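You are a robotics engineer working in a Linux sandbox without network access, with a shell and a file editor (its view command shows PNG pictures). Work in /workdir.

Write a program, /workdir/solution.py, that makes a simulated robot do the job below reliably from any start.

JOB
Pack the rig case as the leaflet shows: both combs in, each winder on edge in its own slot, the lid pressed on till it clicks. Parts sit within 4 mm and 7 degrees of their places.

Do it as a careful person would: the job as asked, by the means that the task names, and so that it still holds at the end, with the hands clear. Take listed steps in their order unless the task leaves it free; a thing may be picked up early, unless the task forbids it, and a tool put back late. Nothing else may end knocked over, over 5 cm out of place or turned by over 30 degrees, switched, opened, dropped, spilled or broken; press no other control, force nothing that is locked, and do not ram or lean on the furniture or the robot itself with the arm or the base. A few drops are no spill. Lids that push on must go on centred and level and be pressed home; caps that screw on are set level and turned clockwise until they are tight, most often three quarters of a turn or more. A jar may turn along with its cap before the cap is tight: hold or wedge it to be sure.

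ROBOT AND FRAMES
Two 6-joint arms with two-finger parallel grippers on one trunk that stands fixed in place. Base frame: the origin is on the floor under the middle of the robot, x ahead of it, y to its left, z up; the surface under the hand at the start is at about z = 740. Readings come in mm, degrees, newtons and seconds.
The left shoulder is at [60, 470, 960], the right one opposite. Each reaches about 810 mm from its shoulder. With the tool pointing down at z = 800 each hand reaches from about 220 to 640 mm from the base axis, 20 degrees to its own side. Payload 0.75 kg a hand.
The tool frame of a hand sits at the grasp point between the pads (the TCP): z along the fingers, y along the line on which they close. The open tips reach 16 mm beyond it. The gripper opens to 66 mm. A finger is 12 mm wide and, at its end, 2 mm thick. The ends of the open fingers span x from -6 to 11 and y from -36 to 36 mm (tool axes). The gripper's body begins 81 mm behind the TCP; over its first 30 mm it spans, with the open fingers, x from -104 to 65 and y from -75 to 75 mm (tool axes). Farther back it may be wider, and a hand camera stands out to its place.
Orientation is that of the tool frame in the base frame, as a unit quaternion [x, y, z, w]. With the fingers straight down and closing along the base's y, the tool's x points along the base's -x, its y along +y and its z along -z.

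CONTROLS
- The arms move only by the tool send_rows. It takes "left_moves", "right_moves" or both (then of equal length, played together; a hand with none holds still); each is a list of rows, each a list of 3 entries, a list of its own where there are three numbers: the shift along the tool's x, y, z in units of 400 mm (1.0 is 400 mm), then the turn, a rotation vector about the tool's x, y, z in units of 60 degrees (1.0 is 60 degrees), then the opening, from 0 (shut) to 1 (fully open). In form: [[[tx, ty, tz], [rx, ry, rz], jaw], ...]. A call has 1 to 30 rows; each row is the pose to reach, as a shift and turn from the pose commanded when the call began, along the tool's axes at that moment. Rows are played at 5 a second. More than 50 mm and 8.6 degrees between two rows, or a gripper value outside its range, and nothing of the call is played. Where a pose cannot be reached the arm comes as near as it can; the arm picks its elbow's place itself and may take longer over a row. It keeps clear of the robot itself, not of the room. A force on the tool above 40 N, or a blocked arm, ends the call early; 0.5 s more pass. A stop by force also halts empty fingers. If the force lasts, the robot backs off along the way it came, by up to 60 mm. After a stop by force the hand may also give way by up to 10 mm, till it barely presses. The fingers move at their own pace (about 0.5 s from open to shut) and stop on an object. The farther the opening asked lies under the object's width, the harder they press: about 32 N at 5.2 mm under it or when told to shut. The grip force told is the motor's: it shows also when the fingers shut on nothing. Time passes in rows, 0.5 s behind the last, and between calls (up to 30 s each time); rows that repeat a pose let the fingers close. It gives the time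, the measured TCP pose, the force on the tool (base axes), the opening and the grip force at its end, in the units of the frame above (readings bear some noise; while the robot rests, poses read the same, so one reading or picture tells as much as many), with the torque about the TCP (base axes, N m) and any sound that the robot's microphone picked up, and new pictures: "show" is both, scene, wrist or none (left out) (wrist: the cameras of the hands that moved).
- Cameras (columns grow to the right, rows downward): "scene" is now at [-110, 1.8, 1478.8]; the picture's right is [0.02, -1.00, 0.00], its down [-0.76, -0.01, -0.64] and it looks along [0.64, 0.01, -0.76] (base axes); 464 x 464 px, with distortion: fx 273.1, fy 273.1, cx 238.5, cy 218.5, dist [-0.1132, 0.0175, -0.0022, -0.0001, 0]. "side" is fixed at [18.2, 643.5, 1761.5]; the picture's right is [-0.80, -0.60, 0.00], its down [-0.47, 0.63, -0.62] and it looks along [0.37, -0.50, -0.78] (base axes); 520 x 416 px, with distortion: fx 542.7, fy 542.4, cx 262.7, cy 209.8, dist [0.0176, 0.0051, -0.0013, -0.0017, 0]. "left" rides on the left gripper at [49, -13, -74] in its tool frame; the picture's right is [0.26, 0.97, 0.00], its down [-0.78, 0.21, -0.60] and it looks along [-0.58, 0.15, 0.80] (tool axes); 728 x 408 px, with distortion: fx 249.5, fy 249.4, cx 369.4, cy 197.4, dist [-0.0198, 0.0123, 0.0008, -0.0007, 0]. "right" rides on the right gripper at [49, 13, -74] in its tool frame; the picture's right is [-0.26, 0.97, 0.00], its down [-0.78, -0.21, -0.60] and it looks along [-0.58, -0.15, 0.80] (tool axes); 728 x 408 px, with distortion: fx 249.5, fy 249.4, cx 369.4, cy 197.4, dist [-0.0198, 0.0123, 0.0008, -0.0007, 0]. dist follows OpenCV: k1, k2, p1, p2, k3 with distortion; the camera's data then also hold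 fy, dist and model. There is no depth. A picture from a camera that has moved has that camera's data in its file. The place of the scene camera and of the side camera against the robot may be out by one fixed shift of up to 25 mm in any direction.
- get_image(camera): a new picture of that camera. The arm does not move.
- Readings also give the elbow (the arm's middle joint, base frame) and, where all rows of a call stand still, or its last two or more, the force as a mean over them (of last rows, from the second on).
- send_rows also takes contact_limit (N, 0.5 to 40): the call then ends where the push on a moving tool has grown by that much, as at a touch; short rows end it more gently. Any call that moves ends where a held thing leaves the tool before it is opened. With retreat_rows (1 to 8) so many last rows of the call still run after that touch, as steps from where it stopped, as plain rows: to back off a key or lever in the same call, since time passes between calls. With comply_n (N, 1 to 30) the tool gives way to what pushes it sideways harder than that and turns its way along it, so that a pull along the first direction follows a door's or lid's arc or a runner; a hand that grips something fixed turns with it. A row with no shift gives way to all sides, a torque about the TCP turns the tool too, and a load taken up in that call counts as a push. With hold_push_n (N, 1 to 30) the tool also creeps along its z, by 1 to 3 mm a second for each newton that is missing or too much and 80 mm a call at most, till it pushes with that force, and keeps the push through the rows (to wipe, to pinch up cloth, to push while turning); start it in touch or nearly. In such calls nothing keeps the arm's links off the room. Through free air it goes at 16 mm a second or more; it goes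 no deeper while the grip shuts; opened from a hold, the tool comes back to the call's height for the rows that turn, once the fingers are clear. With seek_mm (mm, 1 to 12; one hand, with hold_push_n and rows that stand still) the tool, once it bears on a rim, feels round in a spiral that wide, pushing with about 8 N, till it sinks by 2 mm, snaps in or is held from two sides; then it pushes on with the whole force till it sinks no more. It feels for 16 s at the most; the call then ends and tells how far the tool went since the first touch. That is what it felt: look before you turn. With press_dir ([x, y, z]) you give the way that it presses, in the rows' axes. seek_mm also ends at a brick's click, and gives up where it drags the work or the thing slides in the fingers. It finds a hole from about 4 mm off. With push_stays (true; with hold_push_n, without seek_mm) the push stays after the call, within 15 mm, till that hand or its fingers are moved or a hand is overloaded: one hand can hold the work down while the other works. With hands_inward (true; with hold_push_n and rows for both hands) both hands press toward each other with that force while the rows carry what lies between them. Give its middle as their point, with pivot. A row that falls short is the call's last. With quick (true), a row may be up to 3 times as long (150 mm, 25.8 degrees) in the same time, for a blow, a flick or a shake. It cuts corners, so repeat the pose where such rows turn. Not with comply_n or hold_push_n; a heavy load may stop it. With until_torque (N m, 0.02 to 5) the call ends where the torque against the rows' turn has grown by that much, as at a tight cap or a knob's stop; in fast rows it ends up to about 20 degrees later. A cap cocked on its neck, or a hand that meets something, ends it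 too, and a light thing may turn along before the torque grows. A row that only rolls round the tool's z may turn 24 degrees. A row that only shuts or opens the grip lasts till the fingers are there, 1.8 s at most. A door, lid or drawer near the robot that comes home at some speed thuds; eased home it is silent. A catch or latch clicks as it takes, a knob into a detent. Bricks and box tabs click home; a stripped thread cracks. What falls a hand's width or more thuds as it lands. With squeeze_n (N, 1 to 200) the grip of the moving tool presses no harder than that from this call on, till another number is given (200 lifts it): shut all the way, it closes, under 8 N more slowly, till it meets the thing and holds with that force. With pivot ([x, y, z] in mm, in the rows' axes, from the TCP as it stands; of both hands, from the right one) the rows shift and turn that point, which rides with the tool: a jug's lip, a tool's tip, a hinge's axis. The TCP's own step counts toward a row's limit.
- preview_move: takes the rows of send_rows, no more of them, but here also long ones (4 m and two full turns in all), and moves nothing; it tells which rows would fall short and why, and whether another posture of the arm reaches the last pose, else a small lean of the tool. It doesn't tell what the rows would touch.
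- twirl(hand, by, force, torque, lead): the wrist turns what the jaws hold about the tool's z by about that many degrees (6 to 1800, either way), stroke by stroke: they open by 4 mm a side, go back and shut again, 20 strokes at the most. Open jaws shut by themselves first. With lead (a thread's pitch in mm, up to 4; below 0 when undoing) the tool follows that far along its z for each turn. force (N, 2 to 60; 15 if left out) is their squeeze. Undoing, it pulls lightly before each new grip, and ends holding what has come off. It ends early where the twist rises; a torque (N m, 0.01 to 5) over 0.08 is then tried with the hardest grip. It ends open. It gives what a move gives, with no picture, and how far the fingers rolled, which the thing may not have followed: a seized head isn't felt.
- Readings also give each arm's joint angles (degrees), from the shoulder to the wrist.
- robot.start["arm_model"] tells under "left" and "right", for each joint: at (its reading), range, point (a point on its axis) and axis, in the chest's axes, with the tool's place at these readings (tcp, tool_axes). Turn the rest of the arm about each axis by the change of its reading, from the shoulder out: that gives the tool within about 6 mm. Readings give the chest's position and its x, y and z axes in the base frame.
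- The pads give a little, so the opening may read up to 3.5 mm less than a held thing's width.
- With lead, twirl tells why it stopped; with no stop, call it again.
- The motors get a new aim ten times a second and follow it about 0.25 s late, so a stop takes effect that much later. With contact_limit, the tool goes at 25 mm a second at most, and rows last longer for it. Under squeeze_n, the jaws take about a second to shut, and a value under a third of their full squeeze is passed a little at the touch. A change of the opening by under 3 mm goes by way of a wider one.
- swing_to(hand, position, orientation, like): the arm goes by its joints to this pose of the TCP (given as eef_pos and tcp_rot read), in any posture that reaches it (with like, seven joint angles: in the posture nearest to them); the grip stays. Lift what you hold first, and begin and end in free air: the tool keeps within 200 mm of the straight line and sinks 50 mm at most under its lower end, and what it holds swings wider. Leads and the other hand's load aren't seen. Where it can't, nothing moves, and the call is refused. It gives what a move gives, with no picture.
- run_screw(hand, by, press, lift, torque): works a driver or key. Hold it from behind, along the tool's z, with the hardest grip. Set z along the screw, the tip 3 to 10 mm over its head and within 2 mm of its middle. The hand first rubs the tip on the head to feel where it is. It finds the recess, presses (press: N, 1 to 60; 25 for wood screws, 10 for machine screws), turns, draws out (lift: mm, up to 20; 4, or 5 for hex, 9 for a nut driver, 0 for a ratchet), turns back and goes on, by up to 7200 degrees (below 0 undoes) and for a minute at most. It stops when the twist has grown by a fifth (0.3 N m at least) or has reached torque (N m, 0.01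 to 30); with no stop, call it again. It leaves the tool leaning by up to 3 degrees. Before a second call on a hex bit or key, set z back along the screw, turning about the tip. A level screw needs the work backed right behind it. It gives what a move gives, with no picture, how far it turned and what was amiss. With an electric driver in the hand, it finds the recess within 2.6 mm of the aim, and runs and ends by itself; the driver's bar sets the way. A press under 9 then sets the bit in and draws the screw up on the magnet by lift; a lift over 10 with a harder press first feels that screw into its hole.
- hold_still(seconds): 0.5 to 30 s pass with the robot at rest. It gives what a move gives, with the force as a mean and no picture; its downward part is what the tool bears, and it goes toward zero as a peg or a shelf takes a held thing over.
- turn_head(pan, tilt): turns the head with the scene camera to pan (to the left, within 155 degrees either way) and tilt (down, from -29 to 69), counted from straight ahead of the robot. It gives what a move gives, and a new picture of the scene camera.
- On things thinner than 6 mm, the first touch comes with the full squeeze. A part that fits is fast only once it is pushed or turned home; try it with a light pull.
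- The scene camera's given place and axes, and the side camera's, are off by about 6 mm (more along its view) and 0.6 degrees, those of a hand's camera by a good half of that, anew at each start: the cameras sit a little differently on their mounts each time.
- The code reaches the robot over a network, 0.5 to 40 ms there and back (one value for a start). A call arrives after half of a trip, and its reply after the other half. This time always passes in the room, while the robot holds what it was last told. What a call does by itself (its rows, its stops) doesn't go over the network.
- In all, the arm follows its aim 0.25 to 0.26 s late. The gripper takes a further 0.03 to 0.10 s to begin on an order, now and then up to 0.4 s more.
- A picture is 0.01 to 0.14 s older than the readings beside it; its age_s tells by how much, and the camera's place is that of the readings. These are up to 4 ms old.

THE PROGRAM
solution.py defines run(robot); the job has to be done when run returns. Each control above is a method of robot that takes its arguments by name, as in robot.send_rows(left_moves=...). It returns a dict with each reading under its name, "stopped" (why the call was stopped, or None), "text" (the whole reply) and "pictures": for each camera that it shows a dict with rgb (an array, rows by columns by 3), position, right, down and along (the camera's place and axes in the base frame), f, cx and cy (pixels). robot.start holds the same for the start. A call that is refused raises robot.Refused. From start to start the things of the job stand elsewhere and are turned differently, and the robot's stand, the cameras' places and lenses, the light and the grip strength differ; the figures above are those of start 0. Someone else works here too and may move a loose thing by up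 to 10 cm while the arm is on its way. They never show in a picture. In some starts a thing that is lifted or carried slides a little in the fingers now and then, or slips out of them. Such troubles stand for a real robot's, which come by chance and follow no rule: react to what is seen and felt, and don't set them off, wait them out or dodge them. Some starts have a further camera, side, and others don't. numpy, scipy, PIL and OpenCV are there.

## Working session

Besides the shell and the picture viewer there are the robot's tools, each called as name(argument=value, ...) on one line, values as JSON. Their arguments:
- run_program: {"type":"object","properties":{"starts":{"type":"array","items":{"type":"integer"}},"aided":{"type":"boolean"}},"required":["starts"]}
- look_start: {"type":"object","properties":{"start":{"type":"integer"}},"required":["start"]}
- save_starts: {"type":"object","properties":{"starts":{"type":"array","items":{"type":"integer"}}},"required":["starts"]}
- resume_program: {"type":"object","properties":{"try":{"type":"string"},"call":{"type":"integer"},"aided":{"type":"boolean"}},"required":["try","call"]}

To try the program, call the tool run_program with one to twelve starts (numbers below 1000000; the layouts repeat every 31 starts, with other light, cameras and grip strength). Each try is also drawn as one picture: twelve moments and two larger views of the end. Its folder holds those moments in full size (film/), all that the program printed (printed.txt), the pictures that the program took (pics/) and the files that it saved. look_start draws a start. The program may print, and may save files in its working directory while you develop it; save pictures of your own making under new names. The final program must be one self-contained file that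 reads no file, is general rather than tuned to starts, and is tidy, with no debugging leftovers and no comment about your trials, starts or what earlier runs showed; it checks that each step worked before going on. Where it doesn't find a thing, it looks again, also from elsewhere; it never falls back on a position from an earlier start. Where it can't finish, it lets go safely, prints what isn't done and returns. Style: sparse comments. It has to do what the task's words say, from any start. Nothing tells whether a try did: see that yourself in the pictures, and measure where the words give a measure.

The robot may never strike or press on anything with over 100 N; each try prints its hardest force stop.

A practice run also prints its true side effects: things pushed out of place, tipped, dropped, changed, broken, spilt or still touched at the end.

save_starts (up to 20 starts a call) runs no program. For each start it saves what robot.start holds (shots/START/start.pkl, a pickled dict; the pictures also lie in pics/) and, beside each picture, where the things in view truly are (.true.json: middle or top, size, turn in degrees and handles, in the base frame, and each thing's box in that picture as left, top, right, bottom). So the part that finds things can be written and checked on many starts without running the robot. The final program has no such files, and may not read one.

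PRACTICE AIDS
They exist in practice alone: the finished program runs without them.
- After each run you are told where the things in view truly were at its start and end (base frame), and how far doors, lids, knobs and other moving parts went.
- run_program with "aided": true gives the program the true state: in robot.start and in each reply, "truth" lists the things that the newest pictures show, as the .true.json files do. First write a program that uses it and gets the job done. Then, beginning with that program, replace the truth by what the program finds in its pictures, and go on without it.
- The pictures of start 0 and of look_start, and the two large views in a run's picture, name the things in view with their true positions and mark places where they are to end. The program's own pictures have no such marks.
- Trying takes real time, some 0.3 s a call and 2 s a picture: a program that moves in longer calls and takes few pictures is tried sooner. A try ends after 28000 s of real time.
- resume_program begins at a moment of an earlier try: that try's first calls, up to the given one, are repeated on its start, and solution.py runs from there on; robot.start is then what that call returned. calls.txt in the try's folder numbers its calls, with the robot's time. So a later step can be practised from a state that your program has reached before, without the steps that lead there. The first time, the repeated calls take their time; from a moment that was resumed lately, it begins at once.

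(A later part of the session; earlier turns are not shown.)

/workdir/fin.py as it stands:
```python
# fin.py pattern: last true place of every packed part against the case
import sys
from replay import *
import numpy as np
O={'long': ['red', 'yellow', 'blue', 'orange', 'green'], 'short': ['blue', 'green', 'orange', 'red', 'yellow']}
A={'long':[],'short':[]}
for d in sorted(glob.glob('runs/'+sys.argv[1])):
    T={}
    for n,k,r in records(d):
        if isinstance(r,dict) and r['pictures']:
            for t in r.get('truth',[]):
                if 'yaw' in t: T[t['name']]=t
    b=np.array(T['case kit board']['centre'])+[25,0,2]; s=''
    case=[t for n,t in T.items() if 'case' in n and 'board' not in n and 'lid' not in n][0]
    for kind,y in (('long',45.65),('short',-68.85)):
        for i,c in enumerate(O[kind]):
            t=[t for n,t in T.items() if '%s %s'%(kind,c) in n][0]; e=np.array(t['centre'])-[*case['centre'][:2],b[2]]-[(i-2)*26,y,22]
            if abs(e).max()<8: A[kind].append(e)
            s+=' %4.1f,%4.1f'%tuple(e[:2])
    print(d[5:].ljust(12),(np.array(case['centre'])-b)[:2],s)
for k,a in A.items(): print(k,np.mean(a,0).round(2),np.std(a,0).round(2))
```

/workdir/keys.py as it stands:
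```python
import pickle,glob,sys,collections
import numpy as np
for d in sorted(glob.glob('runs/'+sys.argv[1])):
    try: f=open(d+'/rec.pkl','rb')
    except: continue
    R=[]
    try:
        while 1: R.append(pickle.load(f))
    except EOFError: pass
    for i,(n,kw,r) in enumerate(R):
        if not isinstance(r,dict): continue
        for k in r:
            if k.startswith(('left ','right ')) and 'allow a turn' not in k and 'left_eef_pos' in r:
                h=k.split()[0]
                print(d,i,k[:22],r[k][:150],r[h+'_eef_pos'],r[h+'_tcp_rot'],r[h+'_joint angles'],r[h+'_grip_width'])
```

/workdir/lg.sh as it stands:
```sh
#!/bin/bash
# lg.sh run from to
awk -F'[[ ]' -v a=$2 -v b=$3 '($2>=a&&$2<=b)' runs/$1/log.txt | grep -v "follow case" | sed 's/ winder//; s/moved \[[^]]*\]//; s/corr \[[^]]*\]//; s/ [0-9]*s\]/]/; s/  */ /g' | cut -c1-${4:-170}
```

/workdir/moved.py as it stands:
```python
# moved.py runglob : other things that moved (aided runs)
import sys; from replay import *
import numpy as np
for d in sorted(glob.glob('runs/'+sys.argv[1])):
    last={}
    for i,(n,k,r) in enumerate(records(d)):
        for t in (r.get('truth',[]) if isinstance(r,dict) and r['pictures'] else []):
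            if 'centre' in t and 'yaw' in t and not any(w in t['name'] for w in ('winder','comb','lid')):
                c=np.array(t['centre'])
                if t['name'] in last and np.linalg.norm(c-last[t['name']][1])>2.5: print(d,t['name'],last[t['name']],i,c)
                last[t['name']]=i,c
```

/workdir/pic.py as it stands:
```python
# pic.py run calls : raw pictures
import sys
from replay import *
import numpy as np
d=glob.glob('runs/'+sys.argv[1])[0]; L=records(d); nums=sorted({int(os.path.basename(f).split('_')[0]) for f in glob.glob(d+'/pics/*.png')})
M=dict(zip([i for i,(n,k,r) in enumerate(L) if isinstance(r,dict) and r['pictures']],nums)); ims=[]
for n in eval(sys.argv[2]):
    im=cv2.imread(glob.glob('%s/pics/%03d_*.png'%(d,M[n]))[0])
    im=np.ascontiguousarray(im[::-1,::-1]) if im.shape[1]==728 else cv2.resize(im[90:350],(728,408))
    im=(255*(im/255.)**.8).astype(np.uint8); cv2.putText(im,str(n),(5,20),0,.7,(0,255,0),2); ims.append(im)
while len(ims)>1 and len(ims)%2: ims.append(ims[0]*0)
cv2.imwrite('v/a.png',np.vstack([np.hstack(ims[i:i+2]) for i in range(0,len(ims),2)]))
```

run_program(starts=[64,65,68,73,74,80,85,86,87,88,89,90], aided=true)

```text
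start 64: the program ran to its end; ended at 895 s after 569 calls; force stops 0; side effects: none; picture: runs/019_start64/film.png
truly, at the start (base frame, mm): slotted comb middle [311.0, -110.0, 755.0], turned -178.0 degrees; long red winder middle [474.0, 157.0, 767.0], turned -90.0 degrees; long yellow winder middle [520.0, 157.0, 767.0], turned -90.0 degrees; long blue winder middle [344.0, 156.0, 767.0], turned 121.0 degrees; long orange winder middle [652.0, 57.0, 755.0], turned -90.0 degrees; long green winder middle [428.0, 157.0, 767.0], turned -90.0 degrees; slotted comb middle [630.0, -126.0, 760.0], turned 6.0 degrees; short blue winder middle [670.0, 196.0, 751.0], turned -116.0 degrees; short green winder middle [600.0, 35.0, 767.0], turned -90.0 degrees; short orange winder middle [375.0, -170.0, 767.0], turned 103.0 degrees; short red winder middle [375.0, 57.0, 767.0], turned 17.0 degrees; short yellow winder middle [508.0, 35.0, 767.0], turned -90.0 degrees; case lid middle [480.0, -444.0, 777.0], turned -21.0 degrees; red boot sock middle [527.0, 394.0, 745.0], its own corners (two of the hem, then the upper outer ends) [[708.0, 350.0, 748.0], [534.0, 478.0, 743.0], [334.0, 378.0, 743.0], [370.0, 315.0, 752.0]], the middle of its top edge [555.0, 383.0, 746.0], 100% lying open; rig case middle [507.0, -155.0, 764.0], turned -90.0 degrees; case kit board middle [482.0, -155.0, 750.0], turned -90.0 degrees
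truly, at the end (base frame, mm): slotted comb middle [507.0, -109.0, 764.0], turned -90.0 degrees; long red winder middle [456.0, -109.0, 774.0], turned -90.0 degrees; long yellow winder middle [481.0, -110.0, 774.0], turned -92.0 degrees; long blue winder middle [507.0, -108.0, 774.0], turned 90.0 degrees; long orange winder middle [534.0, -109.0, 774.0], turned -90.0 degrees; long green winder middle [560.0, -108.0, 774.0], turned -90.0 degrees; slotted comb middle [507.0, -224.0, 764.0], turned -90.0 degrees; short blue winder middle [455.0, -224.0, 774.0], turned -90.0 degrees; short green winder middle [481.0, -225.0, 774.0], turned 90.0 degrees; short orange winder middle [507.0, -222.0, 774.0], turned -90.0 degrees; short red winder middle [533.0, -223.0, 774.0], turned 90.0 degrees; short yellow winder middle [559.0, -223.0, 774.0], turned -89.0 degrees; case lid middle [508.0, -155.0, 796.0], turned 90.0 degrees; red boot sock middle [527.0, 394.0, 745.0], its own corners (two of the hem, then the upper outer ends) [[708.0, 350.0, 748.0], [534.0, 478.0, 743.0], [334.0, 378.0, 743.0], [370.0, 315.0, 752.0]], the middle of its top edge [555.0, 383.0, 746.0], 100% lying open; red boot sock middle [527.0, 331.0, 743.0], its own corners (two of the hem, then the upper outer ends) [[708.0, 287.0, 746.0], [533.0, 415.0, 741.0], [333.0, 316.0, 742.0], [370.0, 250.0, 746.0]], the middle of its top edge [555.0, 319.0, 742.0], 100% lying open
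short blue winder: the fingers missed it
short blue winder: the arm fell short
short blue winder: not where it was
The case is packed and its lid has clicked.

start 65: the program ran to its end; ended at 738 s after 487 calls; force stops 0; side effects: none; picture: runs/019_start65/film.png
truly, at the start (base frame, mm): slotted comb middle [334.0, 163.0, 760.0], turned 15.0 degrees; long red winder middle [474.0, 357.0, 767.0], turned -90.0 degrees; long yellow winder middle [520.0, 357.0, 767.0], turned -90.0 degrees; long blue winder middle [342.0, 369.0, 767.0], turned 33.0 degrees; long orange winder middle [653.0, 355.0, 765.0], turned -159.0 degrees; long green winder middle [428.0, 357.0, 767.0], turned -90.0 degrees; slotted comb middle [364.0, -21.0, 760.0], turned 0.0 degrees; short blue winder middle [325.0, 279.0, 767.0], turned 160.0 degrees; short green winder middle [667.0, 105.0, 745.0], turned -97.0 degrees; short orange winder middle [462.0, 235.0, 767.0], turned -90.0 degrees; short red winder middle [391.0, 148.0, 767.0], turned -91.0 degrees; short yellow winder middle [300.0, 8.0, 745.0], turned -100.0 degrees; case lid middle [439.0, -249.0, 777.0], turned -36.0 degrees; rig case middle [507.0, 45.0, 764.0], turned -90.0 degrees; case kit board middle [482.0, 45.0, 750.0], turned -90.0 degrees; red boot sock middle [527.0, 531.0, 743.0], its own corners (two of the hem, then the upper outer ends) [[708.0, 487.0, 746.0], [533.0, 615.0, 741.0], [333.0, 516.0, 742.0], [370.0, 450.0, 746.0]], the middle of its top edge [555.0, 519.0, 742.0], 100% lying open
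truly, at the end (base frame, mm): slotted comb middle [507.0, 90.0, 764.0], turned -90.0 degrees; long red winder middle [455.0, 91.0, 774.0], turned -90.0 degrees; long yellow winder middle [481.0, 90.0, 774.0], turned -90.0 degrees; long blue winder middle [507.0, 89.0, 774.0], turned 91.0 degrees; long orange winder middle [533.0, 90.0, 774.0], turned 90.0 degrees; long green winder middle [559.0, 89.0, 774.0], turned -90.0 degrees; slotted comb middle [507.0, -24.0, 764.0], turned -90.0 degrees; short blue winder middle [455.0, -24.0, 774.0], turned -90.0 degrees; short green winder middle [481.0, -24.0, 774.0], turned 90.0 degrees; short orange winder middle [507.0, -24.0, 774.0], turned -90.0 degrees; short red winder middle [533.0, -24.0, 774.0], turned -90.0 degrees; short yellow winder middle [559.0, -24.0, 774.0], turned -90.0 degrees; case lid middle [508.0, 45.0, 795.0], turned 90.0 degrees; red boot sock middle [527.0, 531.0, 743.0], its own corners (two of the hem, then the upper outer ends) [[708.0, 487.0, 746.0], [533.0, 615.0, 741.0], [333.0, 516.0, 742.0], [370.0, 450.0, 746.0]], the middle of its top edge [555.0, 519.0, 742.0], 100% lying open; red boot sock middle [527.0, 594.0, 745.0], its own corners (two of the hem, then the upper outer ends) [[708.0, 550.0, 748.0], [534.0, 678.0, 743.0], [334.0, 578.0, 743.0], [370.0, 515.0, 752.0]], the middle of its top edge [555.0, 583.0, 746.0], 100% lying open
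The case is packed and its lid has clicked.

start 68: the program ran to its end; ended at 826 s after 563 calls; force stops 0; side effects: none; picture: runs/019_start68/film.png
truly, at the start (base frame, mm): slotted comb middle [364.0, 39.0, 760.0], turned -149.0 degrees; long red winder middle [474.0, 207.0, 767.0], turned -90.0 degrees; long yellow winder middle [520.0, 207.0, 767.0], turned -90.0 degrees; long blue winder middle [382.0, 207.0, 767.0], turned -90.0 degrees; long orange winder middle [566.0, 207.0, 767.0], turned -90.0 degrees; long green winder middle [428.0, 207.0, 767.0], turned -90.0 degrees; slotted comb middle [352.0, -181.0, 760.0], turned 28.0 degrees; short blue winder middle [662.0, 148.0, 745.0], turned 97.0 degrees; short green winder middle [577.0, 72.0, 767.0], turned -96.0 degrees; short orange winder middle [462.0, 85.0, 767.0], turned -90.0 degrees; short red winder middle [344.0, 215.0, 767.0], turned -86.0 degrees; short yellow winder middle [678.0, 226.0, 751.0], turned -135.0 degrees; case lid middle [452.0, -395.0, 777.0], turned 0.0 degrees; rig case middle [507.0, -105.0, 764.0], turned -90.0 degrees; case kit board middle [482.0, -105.0, 750.0], turned -90.0 degrees
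truly, at the end (base frame, mm): slotted comb middle [507.0, -59.0, 764.0], turned 90.0 degrees; long red winder middle [456.0, -60.0, 774.0], turned -90.0 degrees; long yellow winder middle [481.0, -59.0, 774.0], turned -90.0 degrees; long blue winder middle [507.0, -60.0, 774.0], turned -91.0 degrees; long orange winder middle [533.0, -59.0, 774.0], turned -91.0 degrees; long green winder middle [560.0, -61.0, 774.0], turned -90.0 degrees; slotted comb middle [507.0, -174.0, 764.0], turned 90.0 degrees; short blue winder middle [454.0, -174.0, 774.0], turned -89.0 degrees; short green winder middle [480.0, -174.0, 774.0], turned -90.0 degrees; short orange winder middle [507.0, -175.0, 774.0], turned -90.0 degrees; short red winder middle [532.0, -174.0, 774.0], turned 90.0 degrees; short yellow winder middle [559.0, -174.0, 774.0], turned -89.0 degrees; case lid middle [507.0, -105.0, 796.0], turned -90.0 degrees; red boot sock middle [527.0, 444.0, 745.0], its own corners (two of the hem, then the upper outer ends) [[707.0, 401.0, 748.0], [533.0, 528.0, 743.0], [334.0, 428.0, 743.0], [370.0, 365.0, 752.0]], the middle of its top edge [555.0, 434.0, 746.0], 100% lying open; red boot sock middle [527.0, 381.0, 743.0], its own corners (two of the hem, then the upper outer ends) [[708.0, 338.0, 746.0], [533.0, 465.0, 741.0], [332.0, 366.0, 742.0], [370.0, 300.0, 746.0]], the middle of its top edge [555.0, 370.0, 742.0], 100% lying open
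The case is packed and its lid has clicked.

start 73: the program ran to its end; ended at 802 s after 507 calls; force stops 0; side effects: none; picture: runs/019_start73/film.png
truly, at the start (base frame, mm): slotted comb middle [314.0, 51.0, 760.0], turned 0.0 degrees; long red winder middle [495.0, 103.0, 767.0], turned 0.0 degrees; long yellow winder middle [470.0, 257.0, 767.0], turned -90.0 degrees; long blue winder middle [332.0, 257.0, 767.0], turned -90.0 degrees; long orange winder middle [516.0, 257.0, 767.0], turned -90.0 degrees; long green winder middle [378.0, 257.0, 767.0], turned -90.0 degrees; slotted comb middle [314.0, -121.0, 760.0], turned 0.0 degrees; short blue winder middle [623.0, 275.0, 745.0], turned -105.0 degrees; short green winder middle [276.0, 295.0, 767.0], turned 116.0 degrees; short orange winder middle [412.0, 135.0, 767.0], turned -90.0 degrees; short red winder middle [243.0, 96.0, 745.0], turned -74.0 degrees; short yellow winder middle [347.0, 46.0, 767.0], turned -90.0 degrees; case lid middle [490.0, -357.0, 777.0], turned 164.0 degrees; rig case middle [457.0, -55.0, 764.0], turned -90.0 degrees; case kit board middle [432.0, -55.0, 750.0], turned -90.0 degrees; red boot sock middle [477.0, 431.0, 743.0], its own corners (two of the hem, then the upper outer ends) [[658.0, 387.0, 746.0], [483.0, 515.0, 741.0], [283.0, 416.0, 742.0], [320.0, 350.0, 746.0]], the middle of its top edge [505.0, 419.0, 742.0], 100% lying open
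truly, at the end (base frame, mm): slotted comb middle [457.0, -10.0, 764.0], turned 90.0 degrees; long red winder middle [405.0, -7.0, 774.0], turned -90.0 degrees; long yellow winder middle [431.0, -12.0, 774.0], turned 90.0 degrees; long blue winder middle [457.0, -9.0, 774.0], turned 89.0 degrees; long orange winder middle [483.0, -12.0, 774.0], turned 90.0 degrees; long green winder middle [509.0, -12.0, 774.0], turned 90.0 degrees; slotted comb middle [458.0, -124.0, 764.0], turned 90.0 degrees; short blue winder middle [406.0, -124.0, 774.0], turned -90.0 degrees; short green winder middle [432.0, -126.0, 774.0], turned -90.0 degrees; short orange winder middle [458.0, -125.0, 774.0], turned -92.0 degrees; short red winder middle [484.0, -125.0, 774.0], turned -89.0 degrees; short yellow winder middle [510.0, -124.0, 774.0], turned -90.0 degrees; case lid middle [457.0, -55.0, 795.0], turned -90.0 degrees; red boot sock middle [477.0, 494.0, 745.0], its own corners (two of the hem, then the upper outer ends) [[658.0, 450.0, 748.0], [484.0, 578.0, 743.0], [284.0, 478.0, 743.0], [320.0, 415.0, 752.0]], the middle of its top edge [505.0, 483.0, 746.0], 100% lying open; red boot sock middle [477.0, 431.0, 743.0], its own corners (two of the hem, then the upper outer ends) [[658.0, 387.0, 746.0], [483.0, 515.0, 741.0], [283.0, 416.0, 742.0], [320.0, 350.0, 746.0]], the middle of its top edge [505.0, 419.0, 742.0], 100% lying open
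comb: slipped out of the fingers
The case is packed and its lid has clicked.

start 74: the program ran to its end; ended at 780 s after 515 calls; force stops 0; side effects: none; picture: runs/019_start74/film.png
truly, at the start (base frame, mm): slotted comb middle [247.0, -225.0, 755.0], turned 179.0 degrees; long red winder middle [424.0, 207.0, 767.0], turned -90.0 degrees; long yellow winder middle [470.0, 207.0, 767.0], turned -90.0 degrees; long blue winder middle [297.0, 220.0, 767.0], turned 75.0 degrees; long orange winder middle [516.0, 207.0, 767.0], turned -90.0 degrees; long green winder middle [260.0, -21.0, 755.0], turned -89.0 degrees; slotted comb middle [314.0, -171.0, 760.0], turned 0.0 degrees; short blue winder middle [578.0, 243.0, 767.0], turned 34.0 degrees; short green winder middle [576.0, 17.0, 767.0], turned 66.0 degrees; short orange winder middle [412.0, 85.0, 767.0], turned -90.0 degrees; short red winder middle [366.0, 85.0, 767.0], turned -90.0 degrees; short yellow winder middle [458.0, 85.0, 767.0], turned -90.0 degrees; case lid middle [410.0, -438.0, 777.0], turned 21.0 degrees; case kit board middle [432.0, -105.0, 750.0], turned -90.0 degrees; rig case middle [457.0, -105.0, 764.0], turned -90.0 degrees; red boot sock middle [477.0, 381.0, 743.0], its own corners (two of the hem, then the upper outer ends) [[658.0, 337.0, 746.0], [483.0, 465.0, 741.0], [283.0, 366.0, 742.0], [320.0, 300.0, 746.0]], the middle of its top edge [505.0, 369.0, 742.0], 100% lying open
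truly, at the end (base frame, mm): slotted comb middle [457.0, -174.0, 764.0], turned 90.0 degrees; long red winder middle [405.0, -58.0, 774.0], turned -89.0 degrees; long yellow winder middle [431.0, -59.0, 774.0], turned -89.0 degrees; long blue winder middle [457.0, -59.0, 774.0], turned -89.0 degrees; long orange winder middle [483.0, -58.0, 774.0], turned -90.0 degrees; long green winder middle [509.0, -60.0, 774.0], turned -91.0 degrees; slotted comb middle [457.0, -59.0, 764.0], turned -90.0 degrees; short blue winder middle [404.0, -175.0, 774.0], turned -90.0 degrees; short green winder middle [431.0, -173.0, 774.0], turned 90.0 degrees; short orange winder middle [456.0, -174.0, 774.0], turned -90.0 degrees; short red winder middle [483.0, -173.0, 774.0], turned -90.0 degrees; short yellow winder middle [509.0, -174.0, 774.0], turned -90.0 degrees; case lid middle [457.0, -104.0, 796.0], turned -90.0 degrees; red boot sock middle [477.0, 444.0, 745.0], its own corners (two of the hem, then the upper outer ends) [[658.0, 400.0, 748.0], [484.0, 528.0, 743.0], [284.0, 428.0, 743.0], [320.0, 365.0, 752.0]], the middle of its top edge [505.0, 433.0, 746.0], 100% lying open; red boot sock middle [477.0, 381.0, 743.0], its own corners (two of the hem, then the upper outer ends) [[658.0, 337.0, 746.0], [483.0, 465.0, 741.0], [283.0, 366.0, 742.0], [320.0, 300.0, 746.0]], the middle of its top edge [505.0, 369.0, 742.0], 100% lying open
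The case is packed and its lid has clicked.

start 80: the program ran to its end; ended at 676 s after 460 calls; force stops 0; side effects: none; picture: runs/019_start80/film.png
truly, at the start (base frame, mm): slotted comb middle [364.0, 151.0, 760.0], turned 0.0 degrees; long red winder middle [474.0, 357.0, 767.0], turned -90.0 degrees; long yellow winder middle [520.0, 357.0, 767.0], turned -90.0 degrees; long blue winder middle [382.0, 357.0, 767.0], turned -90.0 degrees; long orange winder middle [566.0, 357.0, 767.0], turned -90.0 degrees; long green winder middle [338.0, 309.0, 767.0], turned -96.0 degrees; slotted comb middle [305.0, -55.0, 755.0], turned -5.0 degrees; short blue winder middle [616.0, 368.0, 767.0], turned 62.0 degrees; short green winder middle [600.0, 235.0, 767.0], turned -90.0 degrees; short orange winder middle [492.0, 204.0, 767.0], turned 179.0 degrees; short red winder middle [308.0, 146.0, 755.0], turned -91.0 degrees; short yellow winder middle [332.0, 41.0, 767.0], turned 1.0 degrees; case lid middle [492.0, -291.0, 777.0], turned 96.0 degrees; case kit board middle [482.0, 45.0, 750.0], turned -90.0 degrees; rig case middle [507.0, 45.0, 764.0], turned -90.0 degrees
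truly, at the end (base frame, mm): slotted comb middle [507.0, 90.0, 764.0], turned -90.0 degrees; long red winder middle [455.0, 91.0, 774.0], turned -90.0 degrees; long yellow winder middle [481.0, 90.0, 774.0], turned -90.0 degrees; long blue winder middle [507.0, 90.0, 774.0], turned 90.0 degrees; long orange winder middle [533.0, 88.0, 774.0], turned -90.0 degrees; long green winder middle [559.0, 90.0, 774.0], turned -89.0 degrees; slotted comb middle [507.0, -24.0, 764.0], turned 90.0 degrees; short blue winder middle [456.0, -24.0, 774.0], turned -89.0 degrees; short green winder middle [481.0, -24.0, 774.0], turned -90.0 degrees; short orange winder middle [507.0, -24.0, 774.0], turned 90.0 degrees; short red winder middle [533.0, -23.0, 774.0], turned -90.0 degrees; short yellow winder middle [560.0, -23.0, 774.0], turned 90.0 degrees; case lid middle [507.0, 45.0, 795.0], turned -90.0 degrees; red boot sock middle [527.0, 531.0, 743.0], its own corners (two of the hem, then the upper outer ends) [[708.0, 488.0, 746.0], [533.0, 615.0, 741.0], [332.0, 516.0, 742.0], [370.0, 450.0, 746.0]], the middle of its top edge [555.0, 520.0, 742.0], 100% lying open; red boot sock middle [527.0, 594.0, 745.0], its own corners (two of the hem, then the upper outer ends) [[707.0, 551.0, 748.0], [533.0, 678.0, 743.0], [334.0, 578.0, 743.0], [370.0, 515.0, 752.0]], the middle of its top edge [555.0, 584.0, 746.0], 100% lying open
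The case is packed and its lid has clicked.

start 85: the program ran to its end; ended at 812 s after 524 calls; force stops 0; side effects: none; picture: runs/019_start85/film.png
truly, at the start (base frame, mm): slotted comb middle [368.0, 73.0, 760.0], turned 4.0 degrees; long red winder middle [474.0, 307.0, 767.0], turned -90.0 degrees; long yellow winder middle [307.0, 83.0, 745.0], turned -90.0 degrees; long blue winder middle [382.0, 307.0, 767.0], turned -90.0 degrees; long orange winder middle [299.0, 284.0, 755.0], turned -85.0 degrees; long green winder middle [428.0, 307.0, 767.0], turned -90.0 degrees; slotted comb middle [349.0, -87.0, 760.0], turned 147.0 degrees; short blue winder middle [628.0, 311.0, 767.0], turned 4.0 degrees; short green winder middle [600.0, 185.0, 767.0], turned -90.0 degrees; short orange winder middle [462.0, 185.0, 767.0], turned -90.0 degrees; short red winder middle [639.0, 215.0, 767.0], turned 91.0 degrees; short yellow winder middle [579.0, 369.0, 767.0], turned 30.0 degrees; case lid middle [446.0, -352.0, 777.0], turned 42.0 degrees; case kit board middle [482.0, -5.0, 750.0], turned -90.0 degrees; rig case middle [507.0, -5.0, 764.0], turned -90.0 degrees
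truly, at the end (base frame, mm): slotted comb middle [507.0, 41.0, 764.0], turned -90.0 degrees; long red winder middle [455.0, 41.0, 774.0], turned -90.0 degrees; long yellow winder middle [481.0, 42.0, 774.0], turned -90.0 degrees; long blue winder middle [507.0, 41.0, 774.0], turned -90.0 degrees; long orange winder middle [534.0, 39.0, 774.0], turned 90.0 degrees; long green winder middle [560.0, 41.0, 774.0], turned -90.0 degrees; slotted comb middle [508.0, -74.0, 764.0], turned -90.0 degrees; short blue winder middle [456.0, -74.0, 774.0], turned -90.0 degrees; short green winder middle [482.0, -73.0, 774.0], turned -92.0 degrees; short orange winder middle [508.0, -74.0, 774.0], turned 90.0 degrees; short red winder middle [534.0, -75.0, 774.0], turned 90.0 degrees; short yellow winder middle [559.0, -74.0, 774.0], turned 90.0 degrees; case lid middle [508.0, -4.0, 796.0], turned -90.0 degrees; red boot sock middle [527.0, 481.0, 743.0], its own corners (two of the hem, then the upper outer ends) [[708.0, 437.0, 746.0], [533.0, 565.0, 741.0], [333.0, 466.0, 742.0], [370.0, 400.0, 746.0]], the middle of its top edge [555.0, 469.0, 742.0], 100% lying open; red boot sock middle [527.0, 544.0, 745.0], its own corners (two of the hem, then the upper outer ends) [[708.0, 500.0, 748.0], [534.0, 628.0, 743.0], [334.0, 528.0, 743.0], [370.0, 465.0, 752.0]], the middle of its top edge [555.0, 533.0, 746.0], 100% lying open
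The case is packed and its lid has clicked.

start 86: the program ran to its end; ended at 815 s after 530 calls; force stops 0; side effects: none; picture: runs/019_start86/film.png
truly, at the start (base frame, mm): slotted comb middle [356.0, 100.0, 760.0], turned -175.0 degrees; long red winder middle [474.0, 257.0, 767.0], turned -90.0 degrees; long yellow winder middle [520.0, 257.0, 767.0], turned -90.0 degrees; long blue winder middle [293.0, 248.0, 745.0], turned 103.0 degrees; long orange winder middle [566.0, 257.0, 767.0], turned -90.0 degrees; long green winder middle [432.0, 192.0, 767.0], turned 95.0 degrees; slotted comb middle [364.0, -93.0, 760.0], turned 160.0 degrees; short blue winder middle [669.0, 248.0, 745.0], turned 75.0 degrees; short green winder middle [655.0, 42.0, 755.0], turned 91.0 degrees; short orange winder middle [462.0, 135.0, 767.0], turned -90.0 degrees; short red winder middle [293.0, 78.0, 755.0], turned 92.0 degrees; short yellow winder middle [367.0, 303.0, 767.0], turned 68.0 degrees; case lid middle [530.0, -297.0, 777.0], turned -172.0 degrees; case kit board middle [482.0, -55.0, 750.0], turned -90.0 degrees; rig case middle [507.0, -55.0, 764.0], turned -90.0 degrees
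truly, at the end (base frame, mm): slotted comb middle [507.0, -9.0, 764.0], turned 90.0 degrees; long red winder middle [455.0, -8.0, 774.0], turned 90.0 degrees; long yellow winder middle [481.0, -8.0, 774.0], turned -90.0 degrees; long blue winder middle [507.0, -7.0, 774.0], turned 91.0 degrees; long orange winder middle [533.0, -10.0, 774.0], turned -89.0 degrees; long green winder middle [559.0, -8.0, 774.0], turned 90.0 degrees; slotted comb middle [508.0, -123.0, 764.0], turned -90.0 degrees; short blue winder middle [456.0, -122.0, 774.0], turned 90.0 degrees; short green winder middle [482.0, -122.0, 774.0], turned 90.0 degrees; short orange winder middle [509.0, -122.0, 774.0], turned -90.0 degrees; short red winder middle [535.0, -123.0, 774.0], turned 90.0 degrees; short yellow winder middle [561.0, -122.0, 774.0], turned -90.0 degrees; case lid middle [508.0, -54.0, 796.0], turned -90.0 degrees; red boot sock middle [527.0, 494.0, 745.0], its own corners (two of the hem, then the upper outer ends) [[708.0, 450.0, 748.0], [534.0, 578.0, 743.0], [334.0, 478.0, 743.0], [370.0, 415.0, 752.0]], the middle of its top edge [555.0, 483.0, 746.0], 100% lying open; red boot sock middle [527.0, 431.0, 743.0], its own corners (two of the hem, then the upper outer ends) [[708.0, 387.0, 746.0], [533.0, 515.0, 741.0], [333.0, 416.0, 742.0], [370.0, 350.0, 746.0]], the middle of its top edge [555.0, 419.0, 742.0], 100% lying open
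The case is packed and its lid has clicked.

start 87: the program ran to its end; ended at 773 s after 541 calls; force stops 0; side effects: none; picture: runs/019_start87/film.png
truly, at the start (base frame, mm): slotted comb middle [414.0, 101.0, 760.0], turned 0.0 degrees; long red winder middle [524.0, 307.0, 767.0], turned -90.0 degrees; long yellow winder middle [570.0, 307.0, 767.0], turned -90.0 degrees; long blue winder middle [347.0, 318.0, 755.0], turned -89.0 degrees; long orange winder middle [616.0, 307.0, 767.0], turned -90.0 degrees; long green winder middle [406.0, 291.0, 767.0], turned 103.0 degrees; slotted comb middle [355.0, -23.0, 755.0], turned -175.0 degrees; short blue winder middle [679.0, 104.0, 767.0], turned -111.0 degrees; short green winder middle [678.0, 303.0, 767.0], turned -74.0 degrees; short orange winder middle [512.0, 185.0, 767.0], turned -90.0 degrees; short red winder middle [466.0, 185.0, 767.0], turned -90.0 degrees; short yellow winder middle [558.0, 185.0, 767.0], turned -90.0 degrees; case lid middle [508.0, -284.0, 777.0], turned 50.0 degrees; case kit board middle [532.0, -5.0, 750.0], turned -90.0 degrees; rig case middle [557.0, -5.0, 764.0], turned -90.0 degrees; red boot sock middle [577.0, 481.0, 743.0], its own corners (two of the hem, then the upper outer ends) [[758.0, 438.0, 746.0], [583.0, 565.0, 741.0], [382.0, 466.0, 742.0], [420.0, 400.0, 746.0]], the middle of its top edge [605.0, 470.0, 742.0], 100% lying open
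truly, at the end (base frame, mm): slotted comb middle [557.0, 41.0, 764.0], turned 90.0 degrees; long red winder middle [505.0, 40.0, 774.0], turned -90.0 degrees; long yellow winder middle [531.0, 40.0, 774.0], turned -90.0 degrees; long blue winder middle [557.0, 41.0, 774.0], turned -90.0 degrees; long orange winder middle [583.0, 40.0, 774.0], turned -92.0 degrees; long green winder middle [609.0, 40.0, 774.0], turned -90.0 degrees; slotted comb middle [558.0, -73.0, 764.0], turned -90.0 degrees; short blue winder middle [506.0, -73.0, 774.0], turned -90.0 degrees; short green winder middle [532.0, -72.0, 774.0], turned -90.0 degrees; short orange winder middle [558.0, -73.0, 774.0], turned -90.0 degrees; short red winder middle [584.0, -72.0, 774.0], turned -90.0 degrees; short yellow winder middle [610.0, -73.0, 774.0], turned -90.0 degrees; case lid middle [558.0, -4.0, 795.0], turned 90.0 degrees; red boot sock middle [577.0, 481.0, 743.0], its own corners (two of the hem, then the upper outer ends) [[758.0, 438.0, 746.0], [583.0, 565.0, 741.0], [382.0, 466.0, 742.0], [420.0, 400.0, 746.0]], the middle of its top edge [605.0, 470.0, 742.0], 100% lying open; red boot sock middle [577.0, 544.0, 745.0], its own corners (two of the hem, then the upper outer ends) [[757.0, 501.0, 748.0], [583.0, 628.0, 743.0], [384.0, 528.0, 743.0], [420.0, 465.0, 752.0]], the middle of its top edge [605.0, 534.0, 746.0], 100% lying open
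The case is packed and its lid has clicked.

start 88: the program ran to its end; ended at 886 s after 569 calls; force stops 0; side effects: none; picture: runs/019_start88/film.png
truly, at the start (base frame, mm): slotted comb middle [364.0, -49.0, 760.0], turned 0.0 degrees; long red winder middle [474.0, 157.0, 767.0], turned -90.0 degrees; long yellow winder middle [520.0, 157.0, 767.0], turned -90.0 degrees; long blue winder middle [326.0, 138.0, 767.0], turned 78.0 degrees; long orange winder middle [566.0, 157.0, 767.0], turned -90.0 degrees; long green winder middle [405.0, 159.0, 767.0], turned 80.0 degrees; slotted comb middle [359.0, -365.0, 760.0], turned -129.0 degrees; short blue winder middle [664.0, -182.0, 745.0], turned 86.0 degrees; short green winder middle [630.0, 28.0, 767.0], turned -96.0 degrees; short orange winder middle [462.0, 35.0, 767.0], turned -90.0 degrees; short red winder middle [300.0, -60.0, 755.0], turned 92.0 degrees; short yellow winder middle [649.0, 150.0, 766.0], turned 175.0 degrees; case lid middle [562.0, -425.0, 777.0], turned 79.0 degrees; case kit board middle [482.0, -155.0, 750.0], turned -90.0 degrees; rig case middle [507.0, -155.0, 764.0], turned -90.0 degrees; red boot sock middle [527.0, 331.0, 743.0], its own corners (two of the hem, then the upper outer ends) [[708.0, 287.0, 746.0], [533.0, 415.0, 741.0], [333.0, 316.0, 742.0], [370.0, 250.0, 746.0]], the middle of its top edge [555.0, 319.0, 742.0], 100% lying open
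truly, at the end (base frame, mm): slotted comb middle [508.0, -110.0, 764.0], turned 90.0 degrees; long red winder middle [456.0, -110.0, 774.0], turned -91.0 degrees; long yellow winder middle [482.0, -109.0, 774.0], turned -91.0 degrees; long blue winder middle [508.0, -110.0, 774.0], turned 90.0 degrees; long orange winder middle [533.0, -110.0, 774.0], turned -90.0 degrees; long green winder middle [560.0, -109.0, 774.0], turned 89.0 degrees; slotted comb middle [507.0, -224.0, 764.0], turned -90.0 degrees; short blue winder middle [455.0, -224.0, 774.0], turned -90.0 degrees; short green winder middle [480.0, -224.0, 774.0], turned 90.0 degrees; short orange winder middle [506.0, -224.0, 774.0], turned -90.0 degrees; short red winder middle [533.0, -224.0, 774.0], turned -90.0 degrees; short yellow winder middle [558.0, -224.0, 774.0], turned 90.0 degrees; case lid middle [507.0, -155.0, 796.0], turned -90.0 degrees; red boot sock middle [527.0, 394.0, 745.0], its own corners (two of the hem, then the upper outer ends) [[708.0, 350.0, 748.0], [534.0, 478.0, 743.0], [334.0, 378.0, 743.0], [370.0, 315.0, 752.0]], the middle of its top edge [555.0, 383.0, 746.0], 100% lying open; red boot sock middle [527.0, 331.0, 743.0], its own corners (two of the hem, then the upper outer ends) [[708.0, 287.0, 746.0], [533.0, 415.0, 741.0], [333.0, 316.0, 742.0], [370.0, 250.0, 746.0]], the middle of its top edge [555.0, 319.0, 742.0], 100% lying open
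The case is packed and its lid has clicked.

start 89: the program ran to its end; ended at 935 s after 618 calls; force stops 0; side effects: none; picture: runs/019_start89/film.png
truly, at the start (base frame, mm): slotted comb middle [414.0, 101.0, 760.0], turned 0.0 degrees; long red winder middle [524.0, 307.0, 767.0], turned -90.0 degrees; long yellow winder middle [641.0, 356.0, 767.0], turned -176.0 degrees; long blue winder middle [432.0, 307.0, 767.0], turned -90.0 degrees; long orange winder middle [344.0, 264.0, 745.0], turned -83.0 degrees; long green winder middle [478.0, 307.0, 767.0], turned -90.0 degrees; slotted comb middle [400.0, -43.0, 760.0], turned -120.0 degrees; short blue winder middle [689.0, 90.0, 767.0], turned 74.0 degrees; short green winder middle [673.0, 255.0, 767.0], turned 113.0 degrees; short orange winder middle [512.0, 185.0, 767.0], turned -90.0 degrees; short red winder middle [354.0, 66.0, 745.0], turned 89.0 degrees; short yellow winder middle [581.0, 147.0, 767.0], turned -1.0 degrees; case lid middle [529.0, -334.0, 777.0], turned -55.0 degrees; case kit board middle [532.0, -5.0, 750.0], turned -90.0 degrees; rig case middle [557.0, -5.0, 764.0], turned -90.0 degrees
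truly, at the end (base frame, mm): slotted comb middle [557.0, 41.0, 764.0], turned 90.0 degrees; long red winder middle [505.0, 42.0, 774.0], turned -90.0 degrees; long yellow winder middle [531.0, 39.0, 774.0], turned 90.0 degrees; long blue winder middle [557.0, 41.0, 774.0], turned -90.0 degrees; long orange winder middle [583.0, 40.0, 774.0], turned 92.0 degrees; long green winder middle [609.0, 41.0, 774.0], turned -90.0 degrees; slotted comb middle [557.0, -73.0, 764.0], turned 90.0 degrees; short blue winder middle [505.0, -74.0, 774.0], turned 91.0 degrees; short green winder middle [531.0, -74.0, 774.0], turned 90.0 degrees; short orange winder middle [557.0, -74.0, 774.0], turned -90.0 degrees; short red winder middle [584.0, -73.0, 774.0], turned 90.0 degrees; short yellow winder middle [609.0, -72.0, 774.0], turned -89.0 degrees; case lid middle [558.0, -4.0, 796.0], turned 90.0 degrees; red boot sock middle [577.0, 481.0, 743.0], its own corners (two of the hem, then the upper outer ends) [[758.0, 438.0, 746.0], [583.0, 565.0, 741.0], [382.0, 466.0, 742.0], [420.0, 400.0, 746.0]], the middle of its top edge [605.0, 470.0, 742.0], 100% lying open; red boot sock middle [577.0, 544.0, 745.0], its own corners (two of the hem, then the upper outer ends) [[757.0, 501.0, 748.0], [583.0, 628.0, 743.0], [384.0, 528.0, 743.0], [420.0, 465.0, 752.0]], the middle of its top edge [605.0, 534.0, 746.0], 100% lying open
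The case is packed and its lid has clicked.

start 90: the program ran to its end; ended at 803 s after 528 calls; force stops 0; side effects: none; picture: runs/019_start90/film.png
truly, at the start (base frame, mm): slotted comb middle [364.0, 101.0, 760.0], turned 0.0 degrees; long red winder middle [474.0, 307.0, 767.0], turned -90.0 degrees; long yellow winder middle [520.0, 307.0, 767.0], turned -90.0 degrees; long blue winder middle [382.0, 307.0, 767.0], turned -90.0 degrees; long orange winder middle [666.0, 238.0, 745.0], turned 94.0 degrees; long green winder middle [428.0, 307.0, 767.0], turned -90.0 degrees; slotted comb middle [344.0, -88.0, 760.0], turned -145.0 degrees; short blue winder middle [587.0, 365.0, 767.0], turned 25.0 degrees; short green winder middle [618.0, 96.0, 767.0], turned -98.0 degrees; short orange winder middle [297.0, 200.0, 745.0], turned -92.0 degrees; short red winder middle [416.0, 185.0, 767.0], turned -90.0 degrees; short yellow winder middle [508.0, 185.0, 767.0], turned -90.0 degrees; case lid middle [520.0, -329.0, 777.0], turned -174.0 degrees; case kit board middle [482.0, -5.0, 750.0], turned -90.0 degrees; rig case middle [507.0, -5.0, 764.0], turned -90.0 degrees
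truly, at the end (base frame, mm): slotted comb middle [508.0, 40.0, 764.0], turned 90.0 degrees; long red winder middle [456.0, 40.0, 774.0], turned 90.0 degrees; long yellow winder middle [482.0, 39.0, 774.0], turned -90.0 degrees; long blue winder middle [508.0, 40.0, 774.0], turned -90.0 degrees; long orange winder middle [534.0, 40.0, 774.0], turned -90.0 degrees; long green winder middle [560.0, 40.0, 774.0], turned -90.0 degrees; slotted comb middle [507.0, -73.0, 764.0], turned 90.0 degrees; short blue winder middle [456.0, -73.0, 774.0], turned -90.0 degrees; short green winder middle [481.0, -74.0, 774.0], turned -91.0 degrees; short orange winder middle [507.0, -73.0, 774.0], turned 90.0 degrees; short red winder middle [533.0, -73.0, 774.0], turned -91.0 degrees; short yellow winder middle [559.0, -74.0, 774.0], turned -90.0 degrees; case lid middle [507.0, -5.0, 795.0], turned 90.0 degrees; red boot sock middle [527.0, 481.0, 743.0], its own corners (two of the hem, then the upper outer ends) [[708.0, 437.0, 746.0], [533.0, 565.0, 741.0], [333.0, 466.0, 742.0], [370.0, 400.0, 746.0]], the middle of its top edge [555.0, 469.0, 742.0], 100% lying open; red boot sock middle [527.0, 544.0, 745.0], its own corners (two of the hem, then the upper outer ends) [[708.0, 500.0, 748.0], [534.0, 628.0, 743.0], [334.0, 528.0, 743.0], [370.0, 465.0, 752.0]], the middle of its top edge [555.0, 533.0, 746.0], 100% lying open
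The case is packed and its lid has clicked.
```

```bash
cd /workdir; python3 fin.py "01[89]*" | tail -30; python3 moved.py "019*"; python3 keys.py "01[89]*" | cut -c1-200; grep -n "SAY\|STOPPED" runs/019_start64/log.txt
```

```text
018_start13  [1. 0.]   0.0, 0.4  0.0,-0.6  0.0,-0.6  0.0,-0.6  1.0,-2.6  0.0,-1.2  0.0, 0.8  0.0,-0.2  0.0,-1.2  0.0,-1.2
018_start14  [0. 1.]  -1.0, 0.4  0.0,-2.6 -1.0,-0.6  0.0,-1.6 -1.0, 1.4 -1.0,-0.2 -1.0, 0.8  0.0,-0.2  0.0,-0.2  0.0,-0.2
018_start15  [0. 0.]   0.0,-1.6  0.0,-0.6  0.0, 1.4  0.0, 0.4  0.0, 0.4 -1.0, 0.8 -1.0,-0.2  0.0,-0.2  0.0, 0.8  0.0, 0.8
018_start17  [1. 1.]   0.0,-0.6  0.0, 1.4  0.0,-0.6  0.0, 0.4  1.0,-1.6 -1.0,-0.2 -1.0,-0.2 -1.0,-1.2 -1.0,-0.2 -1.0, 0.8
018_start19  [0. 0.]   1.0, 0.4  1.0, 1.4  1.0, 1.4  1.0, 1.4  1.0, 0.4  1.0,-0.2  1.0,-0.2  0.0,-0.2  1.0,-1.2  1.0,-0.2
018_start21  [0. 0.]   0.0, 0.4  0.0, 0.4  0.0, 1.4  0.0,-0.6  0.0, 0.4  1.0, 2.8  1.0,-0.2  1.0,-0.2  1.0, 0.8  1.0,-1.2
018_start22  [0. 0.]   1.0,-0.6  1.0,-0.6  1.0, 0.4  1.0,-0.6  1.0,-2.6 -1.0,-1.2 -1.0,-1.2 -1.0,-0.2  0.0, 0.8  0.0, 1.8
018_start30  [1. 0.]   0.0, 0.4  0.0,-0.6  0.0, 0.4  0.0, 2.4 -1.0,-1.6 -1.0, 0.8 -1.0, 1.8 -1.0, 0.8 -1.0, 0.8 -1.0, 0.8
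018_start37  [1. 1.]   0.0,-0.6  0.0,-1.6  0.0,-0.6  0.0, 0.4  0.0, 0.4  0.0,-0.2  0.0, 1.8  0.0, 0.8  0.0,-0.2  0.0,-1.2
019_start64  [1. 0.]   0.0, 0.4 -1.0,-0.6 -1.0, 1.4  0.0, 0.4  0.0, 1.4 -1.0,-0.2 -1.0,-1.2 -1.0, 1.8 -1.0, 0.8 -1.0, 0.8
019_start65  [1. 0.]  -1.0, 0.4 -1.0,-0.6 -1.0,-1.6 -1.0,-0.6 -1.0,-1.6 -1.0,-0.2 -1.0,-0.2 -1.0,-0.2 -1.0,-0.2 -1.0,-0.2
019_start68  [0. 0.]   1.0,-0.6  0.0, 0.4  0.0,-0.6  0.0, 0.4  1.0,-1.6 -1.0,-0.2 -1.0,-0.2  0.0,-1.2 -1.0,-0.2  0.0,-0.2
019_start73  [0. 0.]   0.0, 2.4  0.0,-2.6  0.0, 0.4  0.0,-2.6  0.0,-2.6  1.0,-0.2  1.0,-2.2  1.0,-1.2  1.0,-1.2  1.0,-0.2
019_start74  [0. 0.]   0.0, 1.4  0.0, 0.4  0.0, 0.4  0.0, 1.4  0.0,-0.6 -1.0,-1.2  0.0, 0.8 -1.0,-0.2  0.0, 0.8  0.0,-0.2
019_start80  [0. 0.]   0.0, 0.4  0.0,-0.6  0.0,-0.6  0.0,-2.6  0.0,-0.6  1.0,-0.2  0.0,-0.2  0.0,-0.2  0.0, 0.8  1.0, 0.8
019_start85  [0. 0.]   0.0, 0.4  0.0, 1.4  0.0, 0.4  1.0,-1.6  1.0, 0.4  1.0,-0.2  1.0, 0.8  1.0,-0.2  1.0,-1.2  0.0,-0.2
019_start86  [1. 1.]  -1.0, 0.4 -1.0, 0.4 -1.0, 1.4 -1.0,-1.6 -1.0, 0.4  0.0, 0.8  0.0, 0.8  1.0, 0.8  1.0,-0.2  1.0, 0.8
019_start87  [1. 1.]  -1.0,-1.6 -1.0,-1.6 -1.0,-0.6 -1.0,-1.6 -1.0,-1.6  0.0,-0.2  0.0, 0.8  0.0,-0.2  0.0, 0.8  0.0,-0.2
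019_start88  [0. 0.]   1.0,-0.6  1.0, 0.4  1.0,-0.6  0.0,-0.6  1.0, 0.4  0.0,-0.2 -1.0,-0.2 -1.0,-0.2  0.0,-0.2 -1.0,-0.2
019_start89  [0. 1.]   0.0, 0.4  0.0,-2.6  0.0,-0.6  0.0,-1.6  0.0,-0.6  0.0,-1.2  0.0,-1.2  0.0,-1.2  1.0,-0.2  0.0, 0.8
019_start90  [0. 0.]   1.0,-0.6  1.0,-1.6  1.0,-0.6  1.0,-0.6  1.0,-0.6  1.0, 0.8  0.0,-0.2  0.0, 0.8  0.0, 0.8  0.0,-0.2
long [ 0.04 -0.34  0.  ] [0.66 1.16 0.  ]
short [-0.1   0.05  0.  ] [0.75 0.83 0.  ]
runs/019_start65 case leaflet (353, array([812.,  23., 873.])) 381 [815.  24. 873.]
410:[425 625s] SAY short blue winder: the fingers missed it
429:[440 664s] SAY short blue winder: the arm fell short
451:[456 702s] SAY short blue winder: not where it was
569:[568 892s] SAY The case is packed and its lid has clicked.
```

```bash
cd /workdir && ./lg.sh 019_start64 408 485 200 | grep -v "^\[[0-9]*\] p "; python3 pic.py 019_start64 "(418,422)" 2>&1 | tail -1
```

```text
[414] look right n 521 share 0.86 w 65.8
[414] follow short green True 72 0.79 est-true [-0.4 -1. 1.2] yaw 0.3 tilt 1.5/0
[414] released off [-0.3 -1. 1.2 -0.7 -1.3 0.3]
[414] PLAN short blue at [163.5 351.2 -0.6] left aside cost 67.04 face 3 pad [-12. 0. 3.8] pitch 48.0 skew [-0. -0. -48.] goal [-130. 90. 4.5] lean 90.0
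[418] look left n 268 share 0.9 w 66.0
[418] follow short blue True 94 0.84 est-true [0.8 0.1 0.2] yaw -0.5 tilt 100.3/101
[422] look left n 187 share 0.9 w 66.0
[422] follow short blue True 180 0.95 est-true [0.9 0.1 0.1] yaw -0.4 tilt 100.9/101
[424] grasp off [-2.1 1.4 -2.1 0.8 -0.1 0.3]
[425] SAY short blue: the fingers missed it
[427] move left err [-2.4 1.9 -6.9 -0. 0.8 0.2] dq*10 [1.3 1.4 7.7 -3.9 -2.8 -1.6] q [-34. 63. 42. 34. 56. 117.]
[429] look left n 368 share 0.85 w 65.8
[429] confirm long red 171 0.97
[429] confirm long yellow 134 0.92
[429] confirm short red 52 0.90
[429] confirm short orange 55 0.98
[429] confirm short green 51 0.88
[432] look right n 373 share 0.81 w 65.8
[432] follow comb False 0 0.0 est-true [-0. -0.4 0.6] yaw -0.1 tilt 0.1/0
[432] confirm long orange 93 0.70
[432] confirm long green 95 0.78
[434] look right n 590 share 0.89 w 65.8
[434] follow comb False 0 0.0 est-true [-0. -0.4 0.6] yaw -0.1 tilt 0.1/0
[436] look right n 349 share 0.8 w 65.8
[436] confirm short yellow 141 0.95
[439] look left n 292 share 0.79 w 65.8
[439] confirm long blue 116 0.83
[439] PLAN short blue at [163.9 351.1 -0.9] left aside cost 70.65 face 3 pad [-12. 0. 3.8] pitch 48.0 skew [-0. -0. -48.] goal [-130. 90. 4.5] lean 90.0
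[440] SAY short blue: the arm fell short
[441] move left err [3.6 -0.7 7.5 -0.2 -0.5 0.3] dq*10 [0.7 10.5 -33.4 -2.4 16.1 8.3] q [-34. 63. 31. 32. 65. 124.]
[445] look right n 465 share 0.75 w 65.8
[445] confirm long red 138 0.82
[445] confirm long yellow 73 0.66
[447] look right n 368 share 0.8 w 65.8
[447] confirm long orange 122 0.73
[447] confirm long green 87 0.81
[447] confirm long blue 173 0.93
[447] confirm short red 86 0.79
[447] confirm short orange 129 0.84
[447] confirm short green 121 0.63
[450] look left n 380 share 0.85 w 65.8
[450] confirm long yellow 165 0.96
[450] confirm short yellow 33 0.70
[453] look right n 265 share 0.73 w 65.8
[453] follow comb False 0 0.0 est-true [-0. 1. 0.6] yaw -0.2 tilt 0.1/0
[453] confirm short green 95 0.84
[453] PLAN short blue at [163.9 351.1 -0.9] left pass cost 73.0 face 3 pad [0. 0. 3.8] pitch 40.0 skew [-4.7 2.1 -48. ] goal [-107.3 159.3 85. ] lean 45.0
[456] look left n 316 share 0.91 w 65.8
[456] follow short blue False 1 0.01 est-true [-14.1 -11.9 6.1] yaw 40.6 tilt 100.9/90
[456] SAY short blue: not where it was
[461] look left n 713 share 0.98 w 65.8
[461] identify short blue 0.74
[464] look right n 482 share 0.78 w 65.8
[464] confirm long red 142 0.85
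[464] confirm long yellow 76 0.63
[466] look right n 371 share 0.79 w 65.8
[466] confirm long orange 126 0.74
[466] confirm long green 92 0.73
[466] confirm long blue 178 0.95
[466] confirm short red 99 0.78
[466] confirm short orange 140 0.87
[466] confirm short green 111 0.61
[469] look left n 382 share 0.85 w 65.8
[469] confirm long yellow 160 0.91
[469] confirm short yellow 37 0.77
[472] look right n 259 share 0.71 w 65.8
[472] follow comb False 9 0.69 est-true [-0. 0.7 0.6] yaw -0.2 tilt 0.1/0
[472] confirm short green 91 0.84
[472] PLAN short blue at [179. 364.4 -4.1] left pass cost 5.92 face 1 pad [-24. 0. 3.6] pitch 32.0 skew [0. -0. -8.] goal [-107.3 159.3 85. ] lean 45.0
[475] look left n 418 share 0.89 w 65.8
[475] follow short blue True 92 0.91 est-true [1.5 1.3 2.2] yaw -0.6 tilt 91.6/90
[479] look left n 187 share 0.89 w 47.8
[479] follow short blue True 106 0.75 est-true [1.8 1.1 2.3] yaw 0.0 tilt 91.6/90
[481] grasp off [-0.2 0.8 -0.1 -0.4 -1.7 0.8]
[484] look left n 181 share 0.98 w 28.6
[484] follow short blue True 4 0.04 est-true [0.9 0.4 2. ] yaw 0.0 tilt 91.6/91
[484] held [-0. -1. -1.]
```

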